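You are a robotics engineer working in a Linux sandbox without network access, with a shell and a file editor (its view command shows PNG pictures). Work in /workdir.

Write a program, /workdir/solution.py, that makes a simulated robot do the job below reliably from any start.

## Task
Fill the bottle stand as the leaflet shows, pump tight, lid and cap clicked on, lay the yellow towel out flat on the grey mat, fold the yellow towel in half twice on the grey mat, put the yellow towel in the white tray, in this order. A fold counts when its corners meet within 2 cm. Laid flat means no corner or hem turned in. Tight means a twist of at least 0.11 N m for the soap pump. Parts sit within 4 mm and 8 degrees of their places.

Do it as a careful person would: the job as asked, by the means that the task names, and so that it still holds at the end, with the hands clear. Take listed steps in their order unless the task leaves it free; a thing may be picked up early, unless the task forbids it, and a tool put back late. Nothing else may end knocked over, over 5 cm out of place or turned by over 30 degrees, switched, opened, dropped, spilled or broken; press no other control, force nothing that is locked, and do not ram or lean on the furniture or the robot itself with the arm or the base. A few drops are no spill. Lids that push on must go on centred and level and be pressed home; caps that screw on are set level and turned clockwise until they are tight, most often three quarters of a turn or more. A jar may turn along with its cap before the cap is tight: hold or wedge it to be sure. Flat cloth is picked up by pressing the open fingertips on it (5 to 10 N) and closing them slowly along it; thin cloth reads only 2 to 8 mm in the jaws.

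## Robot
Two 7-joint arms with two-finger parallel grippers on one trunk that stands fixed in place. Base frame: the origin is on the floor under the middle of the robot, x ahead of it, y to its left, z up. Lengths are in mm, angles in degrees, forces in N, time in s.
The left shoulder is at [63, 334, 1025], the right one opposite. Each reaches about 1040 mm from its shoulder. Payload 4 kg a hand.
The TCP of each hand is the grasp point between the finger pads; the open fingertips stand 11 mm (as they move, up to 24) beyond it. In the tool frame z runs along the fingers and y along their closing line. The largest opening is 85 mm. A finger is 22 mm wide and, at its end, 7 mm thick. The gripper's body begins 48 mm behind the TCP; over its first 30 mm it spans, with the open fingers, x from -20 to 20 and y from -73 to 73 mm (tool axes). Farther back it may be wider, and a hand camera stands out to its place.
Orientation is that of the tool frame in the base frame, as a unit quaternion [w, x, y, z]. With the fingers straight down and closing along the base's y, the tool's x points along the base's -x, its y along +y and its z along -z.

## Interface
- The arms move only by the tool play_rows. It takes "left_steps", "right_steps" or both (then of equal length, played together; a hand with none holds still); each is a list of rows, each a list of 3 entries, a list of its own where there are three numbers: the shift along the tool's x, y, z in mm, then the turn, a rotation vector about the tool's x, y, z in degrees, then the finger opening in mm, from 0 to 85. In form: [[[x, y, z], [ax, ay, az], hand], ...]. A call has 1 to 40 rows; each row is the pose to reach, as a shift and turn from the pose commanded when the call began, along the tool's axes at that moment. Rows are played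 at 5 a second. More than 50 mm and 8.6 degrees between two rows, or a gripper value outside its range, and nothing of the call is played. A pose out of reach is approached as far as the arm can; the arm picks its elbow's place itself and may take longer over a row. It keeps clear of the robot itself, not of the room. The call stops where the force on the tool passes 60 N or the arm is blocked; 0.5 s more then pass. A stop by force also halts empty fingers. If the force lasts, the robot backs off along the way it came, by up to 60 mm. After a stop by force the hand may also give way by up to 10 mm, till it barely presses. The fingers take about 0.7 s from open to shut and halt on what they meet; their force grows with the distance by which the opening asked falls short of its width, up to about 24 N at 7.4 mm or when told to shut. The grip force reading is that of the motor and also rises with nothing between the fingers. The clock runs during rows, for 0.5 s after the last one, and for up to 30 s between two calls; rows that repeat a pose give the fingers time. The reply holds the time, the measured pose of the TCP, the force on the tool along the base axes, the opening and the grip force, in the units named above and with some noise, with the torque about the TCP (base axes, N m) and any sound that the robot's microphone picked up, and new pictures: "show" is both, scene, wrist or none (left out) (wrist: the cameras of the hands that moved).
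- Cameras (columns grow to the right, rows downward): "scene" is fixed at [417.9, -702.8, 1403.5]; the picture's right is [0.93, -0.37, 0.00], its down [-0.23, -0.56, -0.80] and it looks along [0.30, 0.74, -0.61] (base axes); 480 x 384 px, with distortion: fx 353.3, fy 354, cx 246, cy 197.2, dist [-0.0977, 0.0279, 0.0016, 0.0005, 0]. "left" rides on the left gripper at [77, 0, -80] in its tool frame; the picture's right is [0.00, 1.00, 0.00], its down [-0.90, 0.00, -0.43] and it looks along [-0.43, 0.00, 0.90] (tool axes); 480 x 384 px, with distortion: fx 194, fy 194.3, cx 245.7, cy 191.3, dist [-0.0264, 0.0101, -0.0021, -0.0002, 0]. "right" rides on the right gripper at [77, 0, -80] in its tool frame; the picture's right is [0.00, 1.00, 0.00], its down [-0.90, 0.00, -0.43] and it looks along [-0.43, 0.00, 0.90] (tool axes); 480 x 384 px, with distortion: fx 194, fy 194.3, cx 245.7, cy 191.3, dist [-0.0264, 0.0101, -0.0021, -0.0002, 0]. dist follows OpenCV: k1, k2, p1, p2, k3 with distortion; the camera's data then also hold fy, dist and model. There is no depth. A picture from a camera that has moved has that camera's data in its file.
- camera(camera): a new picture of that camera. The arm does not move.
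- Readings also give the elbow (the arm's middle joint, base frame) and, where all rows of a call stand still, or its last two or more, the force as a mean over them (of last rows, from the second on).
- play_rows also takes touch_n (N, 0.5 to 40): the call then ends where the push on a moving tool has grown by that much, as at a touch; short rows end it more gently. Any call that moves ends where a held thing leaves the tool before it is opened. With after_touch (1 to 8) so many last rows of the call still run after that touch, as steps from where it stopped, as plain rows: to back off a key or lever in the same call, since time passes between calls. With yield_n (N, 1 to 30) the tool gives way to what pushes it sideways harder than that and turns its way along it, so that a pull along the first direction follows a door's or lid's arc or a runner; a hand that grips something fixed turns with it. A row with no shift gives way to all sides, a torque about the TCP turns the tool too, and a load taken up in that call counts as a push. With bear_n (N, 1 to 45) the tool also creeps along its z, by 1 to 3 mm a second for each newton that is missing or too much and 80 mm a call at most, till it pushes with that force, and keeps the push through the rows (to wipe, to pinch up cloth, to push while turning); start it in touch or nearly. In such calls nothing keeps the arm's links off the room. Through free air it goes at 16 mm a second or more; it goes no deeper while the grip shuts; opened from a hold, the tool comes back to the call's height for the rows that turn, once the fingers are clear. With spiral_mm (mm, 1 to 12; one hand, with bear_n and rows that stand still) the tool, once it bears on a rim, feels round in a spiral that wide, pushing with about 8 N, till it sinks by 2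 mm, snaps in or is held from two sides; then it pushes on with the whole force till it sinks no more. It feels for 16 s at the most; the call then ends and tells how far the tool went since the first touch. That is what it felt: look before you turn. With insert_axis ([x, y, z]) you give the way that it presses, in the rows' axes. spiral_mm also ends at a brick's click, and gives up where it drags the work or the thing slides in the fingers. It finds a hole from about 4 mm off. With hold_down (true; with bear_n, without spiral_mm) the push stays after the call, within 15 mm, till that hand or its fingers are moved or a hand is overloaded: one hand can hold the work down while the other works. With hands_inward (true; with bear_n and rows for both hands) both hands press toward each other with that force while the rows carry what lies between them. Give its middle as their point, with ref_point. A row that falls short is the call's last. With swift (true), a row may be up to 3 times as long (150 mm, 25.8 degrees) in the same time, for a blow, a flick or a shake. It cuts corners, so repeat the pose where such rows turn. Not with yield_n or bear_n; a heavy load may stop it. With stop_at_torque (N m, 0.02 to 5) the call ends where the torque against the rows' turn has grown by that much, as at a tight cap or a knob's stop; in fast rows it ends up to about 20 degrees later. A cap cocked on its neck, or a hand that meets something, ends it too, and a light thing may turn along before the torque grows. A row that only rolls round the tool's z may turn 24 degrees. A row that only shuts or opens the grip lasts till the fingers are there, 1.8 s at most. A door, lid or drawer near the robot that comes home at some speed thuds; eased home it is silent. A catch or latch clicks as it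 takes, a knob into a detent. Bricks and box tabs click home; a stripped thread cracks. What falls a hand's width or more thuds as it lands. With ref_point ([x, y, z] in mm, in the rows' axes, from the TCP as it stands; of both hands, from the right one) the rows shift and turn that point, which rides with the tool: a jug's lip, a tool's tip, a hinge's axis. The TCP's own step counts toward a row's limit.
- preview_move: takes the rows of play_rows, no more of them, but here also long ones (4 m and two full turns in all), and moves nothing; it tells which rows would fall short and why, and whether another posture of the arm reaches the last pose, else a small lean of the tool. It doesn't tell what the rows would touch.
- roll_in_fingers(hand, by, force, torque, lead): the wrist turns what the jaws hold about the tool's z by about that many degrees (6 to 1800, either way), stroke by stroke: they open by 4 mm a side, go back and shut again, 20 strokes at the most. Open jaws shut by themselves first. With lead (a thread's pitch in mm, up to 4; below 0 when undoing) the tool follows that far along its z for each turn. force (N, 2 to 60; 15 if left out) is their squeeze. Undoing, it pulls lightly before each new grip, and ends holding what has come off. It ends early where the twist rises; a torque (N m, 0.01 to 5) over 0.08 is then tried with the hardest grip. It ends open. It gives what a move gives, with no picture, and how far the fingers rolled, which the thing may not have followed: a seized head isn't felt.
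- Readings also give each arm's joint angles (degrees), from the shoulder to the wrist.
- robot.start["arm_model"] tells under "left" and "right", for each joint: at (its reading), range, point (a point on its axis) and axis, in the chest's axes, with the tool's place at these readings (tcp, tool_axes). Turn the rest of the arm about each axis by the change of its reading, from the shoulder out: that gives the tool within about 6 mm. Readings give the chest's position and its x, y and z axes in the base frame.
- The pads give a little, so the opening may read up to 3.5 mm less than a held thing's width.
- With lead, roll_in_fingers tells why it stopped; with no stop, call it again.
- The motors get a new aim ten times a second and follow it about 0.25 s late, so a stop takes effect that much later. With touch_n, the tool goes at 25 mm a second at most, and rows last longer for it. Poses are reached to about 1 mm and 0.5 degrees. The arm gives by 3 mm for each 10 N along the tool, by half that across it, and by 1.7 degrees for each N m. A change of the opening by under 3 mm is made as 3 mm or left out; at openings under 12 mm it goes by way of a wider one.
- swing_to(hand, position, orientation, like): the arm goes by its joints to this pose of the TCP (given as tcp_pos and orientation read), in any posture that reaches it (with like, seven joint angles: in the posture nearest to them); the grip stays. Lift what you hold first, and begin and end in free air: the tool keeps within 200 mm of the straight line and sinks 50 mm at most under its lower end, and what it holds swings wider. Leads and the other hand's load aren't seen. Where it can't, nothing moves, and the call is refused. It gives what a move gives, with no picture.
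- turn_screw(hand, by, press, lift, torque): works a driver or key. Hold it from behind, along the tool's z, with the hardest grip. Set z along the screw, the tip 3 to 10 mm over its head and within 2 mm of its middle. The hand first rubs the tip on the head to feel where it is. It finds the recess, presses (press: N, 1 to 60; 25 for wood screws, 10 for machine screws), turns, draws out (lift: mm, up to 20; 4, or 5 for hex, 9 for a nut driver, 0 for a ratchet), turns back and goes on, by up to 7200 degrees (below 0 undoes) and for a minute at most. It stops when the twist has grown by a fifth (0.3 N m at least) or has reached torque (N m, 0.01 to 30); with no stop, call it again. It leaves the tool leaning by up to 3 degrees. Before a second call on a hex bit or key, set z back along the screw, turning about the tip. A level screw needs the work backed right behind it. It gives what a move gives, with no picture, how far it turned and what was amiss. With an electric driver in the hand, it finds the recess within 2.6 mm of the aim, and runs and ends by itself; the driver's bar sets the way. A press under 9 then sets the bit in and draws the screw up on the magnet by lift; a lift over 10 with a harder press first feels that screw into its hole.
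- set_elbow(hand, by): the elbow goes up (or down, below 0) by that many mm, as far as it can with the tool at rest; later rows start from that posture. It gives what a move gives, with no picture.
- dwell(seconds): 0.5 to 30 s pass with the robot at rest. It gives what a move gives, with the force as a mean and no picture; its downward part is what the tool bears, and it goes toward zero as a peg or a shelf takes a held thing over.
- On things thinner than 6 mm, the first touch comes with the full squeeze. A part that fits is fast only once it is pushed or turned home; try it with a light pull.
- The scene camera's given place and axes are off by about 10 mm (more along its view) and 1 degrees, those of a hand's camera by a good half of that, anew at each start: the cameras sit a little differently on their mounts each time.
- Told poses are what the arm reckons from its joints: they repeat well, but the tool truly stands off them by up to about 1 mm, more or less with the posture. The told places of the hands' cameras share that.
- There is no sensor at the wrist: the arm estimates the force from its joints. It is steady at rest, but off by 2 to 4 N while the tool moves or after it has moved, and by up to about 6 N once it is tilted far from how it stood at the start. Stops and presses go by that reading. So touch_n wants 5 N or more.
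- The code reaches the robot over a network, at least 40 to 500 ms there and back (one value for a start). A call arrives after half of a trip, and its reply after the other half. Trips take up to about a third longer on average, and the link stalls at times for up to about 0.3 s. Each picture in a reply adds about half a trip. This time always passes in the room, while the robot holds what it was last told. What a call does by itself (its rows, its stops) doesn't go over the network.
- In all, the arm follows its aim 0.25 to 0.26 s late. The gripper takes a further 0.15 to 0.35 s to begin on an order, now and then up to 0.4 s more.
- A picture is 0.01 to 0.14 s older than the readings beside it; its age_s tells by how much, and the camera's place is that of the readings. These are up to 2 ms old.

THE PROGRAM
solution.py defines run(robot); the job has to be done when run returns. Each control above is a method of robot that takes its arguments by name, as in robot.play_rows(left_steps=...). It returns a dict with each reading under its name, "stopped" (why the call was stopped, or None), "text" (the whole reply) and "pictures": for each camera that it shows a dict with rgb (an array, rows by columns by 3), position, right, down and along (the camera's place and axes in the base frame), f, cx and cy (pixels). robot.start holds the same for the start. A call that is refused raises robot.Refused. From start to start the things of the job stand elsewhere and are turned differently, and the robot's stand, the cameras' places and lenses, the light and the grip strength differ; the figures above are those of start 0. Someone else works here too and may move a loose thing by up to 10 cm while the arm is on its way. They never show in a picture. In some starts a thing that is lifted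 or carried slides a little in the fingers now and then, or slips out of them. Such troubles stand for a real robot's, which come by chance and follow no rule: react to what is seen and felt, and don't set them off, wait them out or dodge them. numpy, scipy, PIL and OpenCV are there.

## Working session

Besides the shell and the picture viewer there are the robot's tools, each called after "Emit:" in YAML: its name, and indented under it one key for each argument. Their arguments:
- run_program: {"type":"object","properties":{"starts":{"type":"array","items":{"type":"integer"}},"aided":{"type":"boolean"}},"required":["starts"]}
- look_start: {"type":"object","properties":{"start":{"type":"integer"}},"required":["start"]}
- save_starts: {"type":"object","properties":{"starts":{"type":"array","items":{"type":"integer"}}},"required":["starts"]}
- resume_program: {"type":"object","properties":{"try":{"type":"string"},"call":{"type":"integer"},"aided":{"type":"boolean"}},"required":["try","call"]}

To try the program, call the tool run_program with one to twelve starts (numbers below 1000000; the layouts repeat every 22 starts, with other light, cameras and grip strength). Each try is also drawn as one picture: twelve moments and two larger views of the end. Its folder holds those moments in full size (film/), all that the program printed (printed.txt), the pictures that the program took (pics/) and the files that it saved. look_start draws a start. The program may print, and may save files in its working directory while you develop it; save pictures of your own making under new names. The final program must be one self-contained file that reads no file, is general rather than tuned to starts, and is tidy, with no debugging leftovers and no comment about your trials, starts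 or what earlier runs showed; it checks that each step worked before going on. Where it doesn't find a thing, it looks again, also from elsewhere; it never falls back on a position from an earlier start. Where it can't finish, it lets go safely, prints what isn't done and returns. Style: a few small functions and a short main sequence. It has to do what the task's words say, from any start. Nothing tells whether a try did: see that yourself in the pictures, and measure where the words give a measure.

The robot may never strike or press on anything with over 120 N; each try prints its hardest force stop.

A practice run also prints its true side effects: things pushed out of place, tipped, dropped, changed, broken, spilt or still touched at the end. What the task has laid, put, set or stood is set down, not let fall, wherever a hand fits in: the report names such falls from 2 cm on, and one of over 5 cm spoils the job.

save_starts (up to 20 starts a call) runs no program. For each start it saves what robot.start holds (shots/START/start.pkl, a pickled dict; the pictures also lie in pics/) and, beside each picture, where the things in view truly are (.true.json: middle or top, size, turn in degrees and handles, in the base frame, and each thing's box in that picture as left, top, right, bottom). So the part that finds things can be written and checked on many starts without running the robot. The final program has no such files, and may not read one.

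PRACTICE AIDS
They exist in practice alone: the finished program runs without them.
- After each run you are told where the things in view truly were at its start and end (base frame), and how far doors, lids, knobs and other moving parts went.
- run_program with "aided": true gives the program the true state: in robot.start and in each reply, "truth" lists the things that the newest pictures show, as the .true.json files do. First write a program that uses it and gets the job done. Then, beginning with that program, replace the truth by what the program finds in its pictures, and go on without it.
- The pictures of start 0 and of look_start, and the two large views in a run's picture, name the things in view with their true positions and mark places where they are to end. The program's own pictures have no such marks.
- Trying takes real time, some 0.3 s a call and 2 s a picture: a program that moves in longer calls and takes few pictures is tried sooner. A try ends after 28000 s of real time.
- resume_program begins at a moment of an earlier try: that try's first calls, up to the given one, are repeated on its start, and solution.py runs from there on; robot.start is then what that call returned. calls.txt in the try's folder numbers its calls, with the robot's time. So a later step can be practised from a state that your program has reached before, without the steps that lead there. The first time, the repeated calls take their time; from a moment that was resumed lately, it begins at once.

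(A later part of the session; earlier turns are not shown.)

```bash
cd /workdir; cat dev/m_geometry.py dev/m_motion.py
```

```text
from collections import namedtuple
from contextlib import suppress
from functools import lru_cache
from itertools import product

import cv2
import numpy as np
from scipy import ndimage
from scipy.optimize import least_squares
from scipy.spatial import ConvexHull
from scipy.spatial.transform import Rotation

UP = np.array([0.0, 0.0, 1.0])


class Trouble(Exception):
    """A step did not work."""


class OutOfReach(Trouble):
    """An arm fell short of a pose."""


# ---------------------------------------------------------------- geometry

def norm(v):
    return np.linalg.norm(v, axis=-1)


def unit(v):
    v = np.asarray(v, float)
    return v / np.maximum(norm(v), 1e-9)[..., None]


def cross(a, b):
    return np.array([a[1] * b[2] - a[2] * b[1], a[2] * b[0] - a[0] * b[2], a[0] * b[1] - a[1] * b[0]])


def wrap(angle, period=360.0):
    return (angle + period / 2) % period - period / 2


def angle_between(a, b):
    return np.degrees(np.arctan2(norm(cross(a, b)), a @ b))


def heading(v):
    return np.degrees(np.arctan2(v[1], v[0]))


def toward(azimuth):
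    return np.array([np.cos(np.radians(azimuth)), np.sin(np.radians(azimuth)), 0.0])


def at_height(p, z):
    return np.array([p[0], p[1], z], float)


def level(v):
    """The direction of a vector seen from above."""
    return unit(at_height(v, 0))


def turn(vector):
    """Rotation matrix of a rotation vector in degrees."""
    return cv2.Rodrigues(np.radians(np.asarray(vector, float)))[0]


def turn_of(R):
    return np.degrees(Rotation.from_matrix(R).as_rotvec())


def swing_between(a, b):
    """The smallest rotation that takes one direction to another."""
    return turn(unit(cross(a, b)) * angle_between(a, b))


def lean(azimuth, tilt):
    """The rotation that swings fingers from straight down toward the azimuth."""
    return turn(-tilt * toward(azimuth + 90))


def aim(azimuth, tilt=0.0):
    """Tool axes: camera side toward the azimuth, fingers leaning that way from straight down."""
    return lean(azimuth, tilt) @ turn(azimuth * UP) @ np.diag([1.0, -1.0, -1.0])


def blend(first, second, share):
    return first @ turn(turn_of(first.T @ second) * share)


def chain(corners, count):
    """Points spread along each leg of a broken line."""
    corners = np.asarray(corners, float)
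    return np.concatenate([np.linspace(a, b, count) for a, b in zip(corners[:-1], corners[1:])])


def block(xs, ys, zs):
    """The corners of a box."""
    return np.array(list(product(xs, ys, zs)), float)


def drum(*rings, step=15):
    """Points on rings about the z axis, each given as radius and height."""
    return np.array([radius * toward(a) + z * UP for radius, z in rings for a in range(0, 360, step)])


class Solid:
    """A convex body and the test for its colour."""

    def __init__(self, points, colour=None):
        self.points, self.colour = points, colour
        faces = np.unique(ConvexHull(points).equations.round(3), axis=0)
        self.normals, self.offsets = faces[:, :3], faces[:, 3]

    def gap(self, points):
        return (points @ self.normals.T + self.offsets).max(-1)

    def meets(self, eye, points, margin):
        """Which of the lines from the eye to the points pass through it."""
        rate = (points - eye) @ self.normals.T
        share = (margin - self.normals @ eye - self.offsets) / np.where(abs(rate) > 1e-9, rate, 1e-9)
        return np.where(rate < 0, share, 0).max(-1) < np.where(rate >= 0, share, 1).min(-1, initial=1)


class Body:
    """Solids with a place and axes. Things stand along their z and face their x."""

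    def __init__(self, solids, p=None, R=np.eye(3)):
        self.solids, self.p, self.R = solids, p, R

    def at(self, x, y, z=0.0):
        return self.place(np.stack(np.broadcast_arrays(x, y, z), -1))

    def place(self, points):
        return self.p + points @ self.R.T

    def local(self, points):
        return (points - self.p) @ self.R

    def moved(self, p, R):
        return Body(self.solids, p, R)

    def points(self):
        return self.place(np.concatenate([solid.points for solid in self.solids]))

    def gap(self, points):
        return min(solid.gap(self.local(points)).min() for solid in self.solids)

    def hides(self, eye, points, margin=2.0):
        return np.any([solid.meets(self.local(eye), self.local(points), margin) for solid in self.solids], 0)

    def grid(self, reach, pitch):
        """Points of a square map: rows run along x, columns along y."""
        ticks = np.arange(-reach, reach + pitch / 2, pitch)
        return self.at(ticks[:, None], ticks[None, :])


def frame(origin, azimuth):
    """Level axes at a point."""
    return Body([], np.array(origin, float), turn(azimuth * UP))


# ---------------------------------------------------------------- arms

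UPPER_ARM, FOREARM, WRIST = 420.8, 314.4, 309.5


def tip_length(opening):
    """How far the fingertips stand beyond the TCP."""
    return np.sqrt(57.15 ** 2 - (opening / 2 - 5.5) ** 2) - 32.6


@lru_cache(None)
def finger_shape(opening):
    """Points on the outside of one finger and of its knuckle, in tool axes."""
    y, tip, shut = opening / 2, tip_length(opening), 1 - opening / 85
    finger = chain([(11, y, tip - 40), (11, y, tip), (11, y + 7, tip), (11, y + 13, tip - 40)], 5)
    knuckle = chain([(19, 0, -48), (19, 12, -48), (19, y + 2, tip - 44), (11, y + 13, tip - 37), (14, y + 33, tip - 48),
                     (14, 73 - 8 * shut, 24 * shut - 87), (20, 38, -95)], 4)
    return [np.concatenate([part * (x, 1, 1) for x in (-1, 0, 1)]) for part in (finger, knuckle)]


@lru_cache(None)
def hand_shape(opening):
    """Points on the outside of the gripper and its camera, in tool axes."""
    parts = [part * (1, side, 1) for part in finger_shape(opening) for side in (-1, 1)]
    for spans in (((-55, -30), (-18, 18), (-115, -78)), ((60, 97), (-20, 20), (-115, -80)), ((35, 80), (-45, 45), (-160, -130))):
        parts.append(block(*(np.linspace(*span, 4) for span in spans)))
    return np.concatenate([*parts, drum((38, -78), (42, -120), (46, -170), (46, -220), step=30)])


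@lru_cache(None)
def finger_solids(opening):
    return [Solid(part * (1, side, 1)) for part in finger_shape(opening) for side in (-1, 1)]


def hand_points(p, R, opening):
    return p + hand_shape(round(opening)) @ R.T


def insist(stop):
    """Makes trouble of a move that stopped."""
    if stop:
        raise (OutOfReach if stop == "out of reach" else Trouble)(f"a move stopped: {stop}")


class Hand:
    """One arm: where its tool is, what it reads and what it can reach."""

    def __init__(self, rig, name):
        self.rig, self.name = rig, name
        start = rig.reply
        model = start["arm_model"][name]
        self.shoulder = start["chest position"] + np.array(model["point"][1]) @ start["chest axes"]
        self.base_sign = np.sign(model["axis"][0][2])
        self.roll_sign = np.sign(np.dot(model["axis"][6], model["tool_axes"][2]))
        self.opening = min(85.0, self.read("width"))
        self.p, self.R = self.pose()
        picture = start["pictures"][name]
        self.camera = (picture["position"] - self.p) @ self.R
        self.camera_axes = self.R.T @ np.array([picture[axis] for axis in ("right", "down", "along")]).T
        self.mount, self.gain = np.zeros(6), np.ones(3)
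        outward = 15 * np.sign(self.shoulder[1])
        self.rest = self.shoulder + 400 * toward(outward) + 10 * UP, aim(outward, 10)

    def read(self, what):
        return np.array(self.rig.reply[f"{self.name}_{what}"], float)[()]

    def pose(self):
        return self.read("tcp_pos"), Rotation.from_quat(np.roll(self.read("orientation"), -1)).as_matrix()

    def bearing(self, point):
        return heading(point - self.shoulder)

    def posture(self, p, R):
        """Stretch, wrist bend, roll of the last joint, roll of forearm plus tool, and the elbow at its highest."""
        wrist = p - WRIST * R[:, 2]
        stretch = norm(wrist - self.shoulder)
        line = (wrist - self.shoulder) / stretch
        along = min(UPPER_ARM, (stretch ** 2 + UPPER_ARM ** 2 - FOREARM ** 2) / (2 * stretch))
        side = unit([-line[1], line[0], 0])
        elbow = self.shoulder + along * line + np.sqrt(UPPER_ARM ** 2 - along ** 2) * unit(UP - line[2] * line)
        fore = unit(wrist - elbow)
        hinge = cross(fore, R[:, 2])
        hinge = hinge * np.sign(hinge @ side) + 0.15 * side
        carried = swing_between(fore, R[:, 2]) @ side
        last, whole = (np.degrees(np.arctan2(-v @ R[:, 0], -v @ R[:, 1])) for v in (hinge, carried))
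        return stretch, angle_between(fore, R[:, 2]), last, whole, elbow

    def ease(self, p, R, least_bend=0.0):
        """Room to the nearest limit of the arm: 1 is comfortable, under 0 out of reach."""
        stretch, bend, last, whole, _ = self.posture(p, R)
        return min((731 - stretch) / 40, (stretch - 300) / 40, (114 - bend) / 15, 1 + (bend - least_bend) / 20,
                   (170 - max(abs(last), abs(whole))) / 30, 1.0)

    def twisted(self):
        joints = self.read("joint angles")
        return joints[5] < 5 or abs(joints[4]) > 110

    def within_reach(self, p, R):
        """The axes, leant away from the shoulder as far as a stretched arm needs."""
        for tilt in range(0, 60, 2):
            leant = lean(self.bearing(p), tilt) @ R
            if norm(p - WRIST * leant[:, 2] - self.shoulder) < 724:
                break
        return leant

    def spine(self, p, R):
        """Points along the middle of arm, gripper and camera."""
        elbow = self.posture(p, R)[4]
        return np.r_[chain([self.shoulder, elbow, p - WRIST * R[:, 2], p - 40 * R[:, 2]], 8), [p + R @ (60, 0, -110)]]

    def line(self, start, end):
        """The straight way between two poses, rolling the way round that the last joint allows, and its turn."""
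        (p0, R0), (p1, R1) = start[:2], end[:2]
        tip = turn_of(swing_between(R0[:, 2], R1[:, 2]))
        roll = turn_of((turn(tip) @ R0).T @ R1)[2]

        def at(share):
            return p0 + (p1 - p0) * share, turn(tip * share) @ R0 @ turn(roll * share * UP)

        if abs(roll) + norm(tip) > 20:
            rolls = [self.posture(*at(share))[3] for share in np.linspace(0, 1, 9)]
            roll -= 360 * np.round(np.unwrap(rolls, period=360)[-1] / 360)
        return at, np.hypot(roll, norm(tip))


class Rig:
    """The robot, with its newest readings and moves in the base frame."""

    def __init__(self, robot):
        self.robot, self.reply = robot, robot.start
        self.hands = self.left, self.right = Hand(self, "left"), Hand(self, "right")

    def other(self, hand):
        return self.right if hand is self.left else self.left

    def nearest(self, point):
        return min(self.hands, key=lambda hand: norm(hand.shoulder - point))

    def call(self, hand, control, **arguments):
        """Uses a control that moves one arm by itself."""
        self.reply = getattr(self.robot, control)(hand=hand.name, **arguments)
        hand.p, hand.R = hand.pose()

    def play(self, tracks, **options):
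        """Plays {hand: [(place, axes, opening), ...]}; tells why it stopped, or None."""
        for first in range(0, len(next(iter(tracks.values()))), 40):
            rows = {h.name + "_steps": [[((p - h.p) @ h.R).tolist(), turn_of(h.R.T @ R).tolist(), float(g)]
                                        for p, R, g in track[first:first + 40]] for h, track in tracks.items()}
            self.reply = self.robot.play_rows(**rows, **options)
            stop = self.reply["stopped"] or ("out of reach" if "short by" in self.reply["text"] else None)
            for hand, track in tracks.items():
                hand.p, hand.R, hand.opening = *hand.pose(), track[first:first + 40][-1][2]
            if stop:
                return stop
        return None

    def tracks(self, ways, step, swing):
        """Rows through {hand: [(place, axes, opening), ...]}; None keeps a value."""
        tracks = {hand: [(hand.p, hand.R, hand.opening)] for hand in ways}
        for goals in zip(*ways.values()):
            legs, count = {}, 1
            for hand, goal in zip(ways, goals):
                last = tracks[hand][-1]
                goal = [old if new is None else new for new, old in zip(goal, last)]
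                at, turned = hand.line(last, goal)
                legs[hand] = at, goal[2]
                count = max(count, int(np.ceil(max(norm(goal[0] - last[0]) / step, turned / swing))))
            for hand, (at, opening) in legs.items():
                tracks[hand] += [(*at(k / count), opening) for k in range(1, count + 1)]
        return {hand: track[1:] for hand, track in tracks.items()}

    def follow(self, ways, step=40.0, swing=7.0, **options):
        """Moves through way points; any stop is trouble."""
        insist(self.play(self.tracks(ways, step, swing), **options))

    def go(self, hand, p=None, R=None, opening=None, **options):
        self.follow({hand: [(p, R, opening)]}, **options)

    def travel(self, goals, height):
        """Takes {hand: (place, axes, opening)} there through free air at a safe height, and lets the arms settle."""
        ways = {}
        for hand, (p, R, opening) in goals.items():
            rise, over = at_height(hand.p, max(hand.p[2], height)), at_height(p, max(p[2], height))
            ways[hand] = [(rise, hand.R, None), (over, R, opening), (p, R, None), (p, R, None)]
        tracks = {hand: [(p, hand.within_reach(p, R), g) for p, R, g in track[:-2]] + track[-2:]
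                  for hand, track in self.tracks(ways, 75.0, 15.0).items()}
        insist(self.play(tracks, swift=True))

    def fly(self, hand, p, R, opening, height):
        """Takes an empty hand to a pose through free air; by its joints where the straight way would twist the arm."""
        at = hand.line((at_height(hand.p, max(hand.p[2], height)), hand.R), (at_height(p, max(p[2], height)), R))[0]
        if not hand.twisted() and all(hand.ease(q, hand.within_reach(q, axes), 30) > 0 for q, axes in map(at, np.linspace(0.1, 0.9, 9))):
            with suppress(OutOfReach):
                return self.travel({hand: (p, R, opening)}, height)
        rise, over = (at_height(q, max(q[2], height + 60)) for q in (hand.p, p))
        with suppress(OutOfReach):
            self.go(hand, rise, hand.within_reach(rise, hand.R), opening)
        self.swing(hand, over, hand.within_reach(over, R))
        self.travel({hand: (p, R, opening)}, p[2])

    def feel(self, hand, p, force=6.0):
        """Goes toward a place till the tool touches something; tells how far short it stopped."""
        stop = self.play(self.tracks({hand: [(p, None, None)]}, 5.0, 7.0), touch_n=force)
        if stop and "as much as was asked" not in stop:
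            insist(stop)
        return norm(hand.p - p)

    def press(self, hand, force, rows=4, **options):
        """Bears straight down; tells the reply's text."""
        self.play({hand: [(hand.p, hand.R, hand.opening)] * rows}, bear_n=force, insert_axis=(-UP @ hand.R).tolist(), **options)
        return self.reply["text"]

    def swing(self, hand, p, R):
        """Goes to a pose by the joints, ending with the elbow up."""
        _, bend, last, _, elbow = hand.posture(p, R)
        upper, wrist = elbow - hand.shoulder, p - WRIST * R[:, 2]
        like = [hand.base_sign * heading(upper), angle_between(upper, UP), 0, angle_between(upper, wrist - elbow),
                0, bend, hand.roll_sign * last]
        self.call(hand, "swing_to", position=np.asarray(p, float).tolist(), like=np.array(like).tolist(),
                  orientation=np.roll(Rotation.from_matrix(R).as_quat(), 1).tolist())
```

```bash
cd /workdir; cat dev/m_view.py dev/m_things.py
```

```text
# ---------------------------------------------------------------- pictures

def colour(hues=(0, 360), chromas=(0, 9), greens=(0, 999)):
    """A test for pixels, by hue and chroma of red and blue against green, and by the green itself."""
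    def test(rgb):
        red, green, blue = np.moveaxis(rgb + 4.0, -1, 0)
        x, y = np.log(red / green), np.log(blue / green)
        chroma = np.hypot(x, y)
        return (((np.degrees(np.arctan2(y, x)) - hues[0]) % 360 <= hues[1] - hues[0])
                & (chroma >= chromas[0]) & (chroma < chromas[1]) & (green > greens[0]) & (green < greens[1]))
    return test


TEAL = colour((155, 205), (0.19, 0.6), (40, 999))
GREY = colour(chromas=(0, 0.2), greens=(0, 150))
PINK = colour((-15, 40), (0.2, 9), (45, 999))
GREEN = colour((205, 265), (0.2, 9), (45, 999))
BLUE = colour((115, 160), (0.22, 9), (30, 999))
WOOD = colour((285, 320), (0.3, 9), (45, 999))
WHITE = colour(chromas=(0, 0.17), greens=(115, 999))
PAPER = colour(chromas=(0, 0.2), greens=(88, 999))
STEEL = colour(chromas=(0, 0.2), greens=(60, 999))
DARK = colour(greens=(0, 64))
MAT_GREY = np.array([88.0, 90.0, 95.0])


class View:
    """A picture, with the place and lens of its camera and the fingers that stand in it."""

    def __init__(self, picture, hand=None):
        self.rgb = (picture["rgb"] * (hand.gain if hand else 1.0)).astype(np.float32)
        self.told = np.array(picture["position"], float), np.array([picture[k] for k in ("right", "down", "along")], float).T
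        self.focus = np.array([picture["f"], picture["fy"]])
        self.centre = np.array([picture["cx"], picture["cy"]])
        self.dist = np.array(picture["dist"], float)
        self.fingers = hand and Body(finger_solids(int(np.clip(hand.read("width"), 0, 85))), *hand.pose())
        self.mounted(hand.mount if hand else np.zeros(6))

    def mounted(self, mount):
        """Corrects the camera's place by a shift and a turn in its own axes."""
        position, axes = self.told
        self.position, self.axes = position + axes @ mount[:3], axes @ turn(mount[3:])
        return self

    def project(self, points):
        local = (points - self.position) @ self.axes
        x, y = np.moveaxis(np.clip(local[..., :2] / np.maximum(local[..., 2:], 1.0), -1.6, 1.6), -1, 0)
        k1, k2, p1, p2, k3 = self.dist
        r2 = x * x + y * y
        radial = 1 + r2 * (k1 + r2 * (k2 + r2 * k3))
        return self.centre + self.focus * np.stack([x * radial + 2 * p1 * x * y + p2 * (r2 + 2 * x * x),
                                                    y * radial + 2 * p2 * x * y + p1 * (r2 + 2 * y * y)], -1)

    def inside(self, pixels):
        return ((pixels > 1) & (pixels < np.array(self.rgb.shape[1::-1]) - 2)).all(-1)

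    def shows(self, points, others=()):
        """Which points lie in the picture, hidden neither by the fingers nor by other bodies."""
        shown = self.inside(self.project(points))
        for body in filter(None, [self.fingers, *others]):
            shown &= ~body.hides(self.position, points)
        return shown

    def read(self, pixels):
        return np.stack([ndimage.map_coordinates(self.rgb[..., c], [pixels[..., 1], pixels[..., 0]], order=1, mode="nearest")
                         for c in range(3)], -1)

    def colours(self, points):
        return self.read(self.project(points))

    @lru_cache(64)
    def mask(self, test):
        """The picture as 1 where it has a colour, 0 where it has not, and NaN on the fingers and at its border."""
        mask = test(self.rgb).astype(np.float32)
        for solid in self.fingers.solids if self.fingers else []:
            hull = cv2.convexHull(self.project(self.fingers.place(solid.points)).astype(np.int32))
            cv2.fillConvexPoly(mask, hull, float("nan"))
        return mask

    def votes(self, grid, test):
        """The mask on a map of points."""
        coarse = self.project(grid[::4, ::4]).astype(np.float32)
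        rows, columns = np.indices(grid.shape[:2], np.float32) / 4
        pixels = cv2.remap(coarse, columns, rows, cv2.INTER_LINEAR, borderMode=cv2.BORDER_REPLICATE)
        return cv2.remap(self.mask(test), pixels, None, cv2.INTER_NEAREST, borderValue=float("nan"))


def agreed(views, grid, test):
    """The share of the views that see a colour at each point of a map."""
    votes = np.array([view.votes(grid, test) for view in views])
    return (votes > 0).sum(0, np.float32) / np.maximum(np.isfinite(votes).sum(0, np.float32), min(2, len(views)))


def outline(body, solid, view, others):
    """Points of a solid, in its own axes, that the view should see on the body's outline, and their tangents."""
    pixels = view.project(body.place(solid.points))
    ring = cv2.convexHull(pixels.astype(np.float32), returnPoints=False)[:, 0]
    ring = np.r_[ring, ring[0]]
    run = np.r_[0, np.cumsum(norm(np.diff(pixels[ring], axis=0)))]
    ticks = np.linspace(0, run[-1], int(np.clip(run[-1] / 2.5, 8, 120)), endpoint=False) + 1
    points, ahead = (np.stack([np.interp(ticks + shift, run, c) for c in solid.points[ring].T], -1) for shift in (0, 0.3))
    eye = body.local(view.position)
    keep = view.shows(body.place(points), others)
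    for other in body.solids:
        if other is not solid:
            keep &= ~other.meets(eye, 2 * points - eye if other.colour is solid.colour else points, 0.7)
    return points[keep], unit(ahead - points)[keep]


def find_edges(view, points, tangents, reach, test):
    """Near each point of an outline, the pixel where the inner colour ends, the outward direction, and whether it does."""
    pixels = view.project(points)
    along = unit(view.project(points + 0.1 * tangents) - pixels)
    outward = np.stack([along[:, 1], -along[:, 0]], -1)
    offsets = np.arange(-reach - 2.5, reach + 2.75, 0.5)
    profile = sum(view.read(pixels[:, None] + offsets[:, None] * outward[:, None] + shift * along[:, None])
                  for shift in (-1, 0, 1)) / 3
    like = test(profile)
    steps = norm(profile[:, 6:-2] - profile[:, 2:-6])
    ends = like[:, 1:-7] & ~like[:, 8:]
    peaks = ends[:, 1:-1] & (steps[:, 1:-1] >= np.maximum(steps[:, :-2], steps[:, 2:]))
    best = (peaks * steps[:, 1:-1] / (1 + (offsets[5:-5] / reach) ** 2)).argmax(1)
    before, peak, after = (steps[np.arange(len(best)), best + k] for k in range(3))
    offset = offsets[best + 5] + 0.25 * (after - before) / np.maximum(2 * peak - before - after, 1e-6)
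    return pixels + offset[:, None] * outward, outward, peaks.any(1)


def fit(body, views, spread, others=(), reaches=(6, 3, 2)):
    """Moves a body till its outline lies on edges; tells how much of it does, and the error of the camera's mount.

    The spread tells how far it may be off: shift and turn in the base frame, then, if wanted, those of the mount.
    """
    spread, values = np.array(spread, float), np.zeros(len(spread))
    p, R = body.p, body.R

    def pose(values):
        body.p, body.R = p + values[:3], turn(values[3:6]) @ R
        for view in views if len(values) > 6 else []:
            view.mounted(values[6:])

    def gaps(values):
        pose(values)
        return np.concatenate([[]] + [((view.project(body.place(points[good])) - pixels[good]) * outward[good]).sum(1)
                                      for view, points, pixels, outward, good in edges])

    for reach in reaches:
        edges = []
        for view, solid in product(views, body.solids):
            points, tangents = outline(body, solid, view, others)
            if len(points):
                edges.append((view, points, *find_edges(view, body.place(points), tangents @ body.R.T, reach, solid.colour)))
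        values = least_squares(lambda v: np.r_[gaps(v), v / spread], values, loss="cauchy", f_scale=max(0.5, reach / 4),
                               x_scale=spread, max_nfev=8).x
    return (abs(gaps(values)) < 1).sum() / max(20, sum(len(points) for _, points, *_ in edges)), values[6:]


def photograph(hand):
    return View(hand.rig.robot.camera(camera=hand.name)["pictures"][hand.name], hand)


def sight(hand, target, eye, floor):
    """A pose above the floor that has the camera at the eye, or as near to it as the arm allows, and the target in view."""
    bearing, best = hand.bearing(eye), (75, None)
    for pull in range(0, 300, 30):
        place = eye + pull * toward(bearing) * np.sign(450 - norm((eye - hand.shoulder)[:2]))
        for azimuth, tilt in product(bearing + np.arange(-135, 136, 15), range(-10, 55, 6)):
            R = aim(azimuth, tilt)
            p = place - R @ hand.camera
            p[2] += max(0, floor - hand_points(p, R, 85)[:, 2].min())
            right, down, ahead = unit(target - p - R @ hand.camera) @ R @ hand.camera_axes
            cost = (pull / 5 + np.degrees(np.hypot(0.6 * np.arctan2(right, ahead), np.arctan2(down, ahead) + 0.35))
                    + 0.1 * abs(wrap(azimuth - heading(target - eye))) + 0.1 * (p[2] + R[2] @ hand.camera - eye[2]))
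            if cost < best[0] and down < 0.1 and hand.ease(p, R, 38) > 0.25:
                best = cost, (p, R)
        if best[0] < pull / 5 + 6:
            break
    if best[1] is None:
        raise Trouble("no pose to look from")
    return best[1]


def look(hand, target, azimuth, aside, above, floor):
    """A view of the target that looks toward the azimuth from that far aside and above."""
    p, R = sight(hand, target, target - aside * toward(azimuth) + above * UP, floor)
    hand.rig.fly(hand, p, R, 85, floor + 20)
    return photograph(hand)


# ---------------------------------------------------------------- finding things

TABLE_GUESS, MAT_SIZE, MAT_THICKNESS = 740.0, 380.0, 4.0
HEADROOM = 155.0


class Thing(Body):
    """A body with a name. Grips are heights on its axis, each with the depth in the fingers and the width there."""

    def __init__(self, name, solids, grips=(), label=None, sides=None):
        super().__init__([Solid(*solid) for solid in solids])
        self.name, self.grips, self.label, self.sides = name, grips, label, sides

    def upright(self):
        return self.R[2, 2] > 0.99

    def rests(self, floor, tilt=0):
        """The ways in which it may rest on a floor at that tilt, as axes and height."""
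        turns = range(0, 360, 10 if tilt > 45 else 30) if tilt else range(0, 360 // self.sides, 6) if self.sides else [0]
        rolls = [-105, 105] if tilt and self.sides == 1 else [0]
        ways = [turn(azimuth * UP) @ turn([0, tilt, 0]) @ turn(roll * UP) for azimuth, roll in product(turns, rolls)]
        return [(R, floor - self.moved(np.zeros(3), R).points()[:, 2].min()) for R in ways]


def correlate(image, kernel):
    """Slides a centred kernel, of which only a part may be filled, over a map."""
    middle = len(kernel) // 2
    rows, columns = (slice(min(middle, used.min()), max(middle, used.max()) + 1) for used in np.nonzero(kernel))
    return cv2.filter2D(image.astype(np.float32), -1, kernel[rows, columns].astype(np.float32),
                        anchor=(middle - columns.start, middle - rows.start), borderType=cv2.BORDER_CONSTANT)


def spot(thing, views, grid, rests, others, count=4):
    """The likeliest poses of a thing, judged by its colours on a map at the heights of its solids."""
    pitch = norm(grid[1, 0] - grid[0, 0])
    reach = pitch * np.ceil((norm(thing.moved(np.zeros(3), rests[0][0]).points()[:, :2]).max() + 4 * pitch) / pitch)
    window = frame(np.zeros(3), heading(grid[1, 0] - grid[0, 0])).grid(reach, pitch)
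    maps, scores = {}, []
    for R, z in rests:
        body, score = thing.moved(z * UP, R), 0.0
        for solid in thing.solids:
            height = round(body.place(solid.points.mean(0))[2] / 3) * 3
            if (height, solid.colour) not in maps:
                maps[height, solid.colour] = agreed(views, grid * (1, 1, 0) + height * UP, solid.colour)
            local = body.local(window + height * UP)
            gap = solid.gap(local)
            inside = gap < max(0.0, gap.min() + pitch / 2)
            around = (gap < 4 * pitch) & (np.min([other.gap(local) for other in thing.solids], 0) > 2 * pitch)
            kernel = inside / inside.sum() - 0.7 * around / max(1, around.sum())
            score = score + correlate(maps[height, solid.colour], kernel) / len(thing.solids)
        scores.append(score)
    best, which, poses = np.max(scores, 0), np.argmax(scores, 0), []
    while len(poses) < count and best.max() > 0.15:
        cell = np.unravel_index(best.argmax(), best.shape)
        R, z = rests[which[cell]]
        middle = thing.moved(at_height(grid[cell], z), R).place(thing.solids[0].points.mean(0))
        if all(other.gap(middle) > 0 for other in others):
            poses.append((at_height(grid[cell], z), R))
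        best[norm(grid - grid[cell]) < 20] = 0
    return poses


def find(thing, views, grid, rests, others, spread, reaches=(8, 3, 2)):
    """Puts a thing's model where the views show it best; tells how much of its outline they show."""
    best = 0.0, None, thing.R
    for thing.p, thing.R in spot(thing, views, grid, rests, others):
        seen = fit(thing, views, spread, others, reaches)[0]
        if seen > best[0]:
            best = seen, thing.p, thing.R
        if best[0] > 0.6:
            break
    _, thing.p, thing.R = best
    return best[0]


def face_away(body, period):
    """Of the turns of a model that look alike, takes the one whose x points away from the robot."""
    body.R = turn((heading(body.p) + wrap(heading(body.R[:, 0]) - heading(body.p), period)) * UP)


def find_mat(rig):
    """The grey mat, roughly."""
    half = MAT_SIZE / 2
    mat = Thing("grey mat", [(block((-half, half), (-half, half), (-MAT_THICKNESS, 0)), GREY)], sides=4)
    views = [View(picture, getattr(rig, name, None)) for name, picture in rig.robot.start["pictures"].items()]
    for hand, side in product(rig.hands, (0, 50, -50)):
        grid = frame((600, 0, 0), 0).grid(1000, 8.0)
        if find(mat, views, grid, mat.rests(TABLE_GUESS), [], [20, 20, 0.01, 0.01, 0.01, 5], (14, 8)) > 0.1:
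            face_away(mat, 90)
            return mat
        views.append(look(hand, at_height(hand.shoulder + 620 * toward(side), TABLE_GUESS), side, 150, 420, TABLE_GUESS + 250))
    raise Trouble("the grey mat is not to be seen")


def calibrate(hand, mat):
    """Finds how a hand's camera sits and tints, and where the mat lies, from the mat's edges and a touch on it."""
    rig, floor, bearing = hand.rig, mat.p[2] + HEADROOM, hand.bearing(mat.p)
    corner = min((mat.at(a, b) for a, b in product((-140, 140), repeat=2)), key=lambda p: norm(p - hand.shoulder))
    views = [look(hand, target, bearing + azimuth, aside, above, floor) for target, azimuth, aside, above in (
        (mat.p, 0, 110, 380), (mat.p, 45, 140, 340), (mat.p, -45, 140, 340), (corner, -100, 20, 270), (corner, 100, 20, 270))]
    hand.gain = hand.gain * MAT_GREY / np.median([view.colours(mat.grid(120, 30)) for view in views], (0, 1, 2))
    mount = [6, 6, 6, 0.6, 0.6, 0.6]
    seen, hand.mount = fit(mat, views, [20, 20, 10, 0.01, 0.01, 3, *mount], reaches=(20, 8, 3, 2))
    if seen < 0.45:
        raise Trouble("the mat's edges are not to be seen")
    spot_on_mat = (corner + mat.p) / 2 + tip_length(0) * UP
    rig.fly(hand, spot_on_mat + 16 * UP, aim(hand.bearing(corner)), 0, floor)
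    rig.feel(hand, spot_on_mat - 16 * UP)
    log('TOUCH', hand.pose()[0][2] - tip_length(0), hand.read('ft_force'), mat.p)
    mat.p = at_height(mat.p, hand.pose()[0][2] - tip_length(0))
    rig.go(hand, spot_on_mat + 40 * UP)
    hand.mount = fit(mat, views, [5, 5, 0.01, 0.01, 0.01, 1, *mount], reaches=(8, 3, 2))[1]
    return views
```

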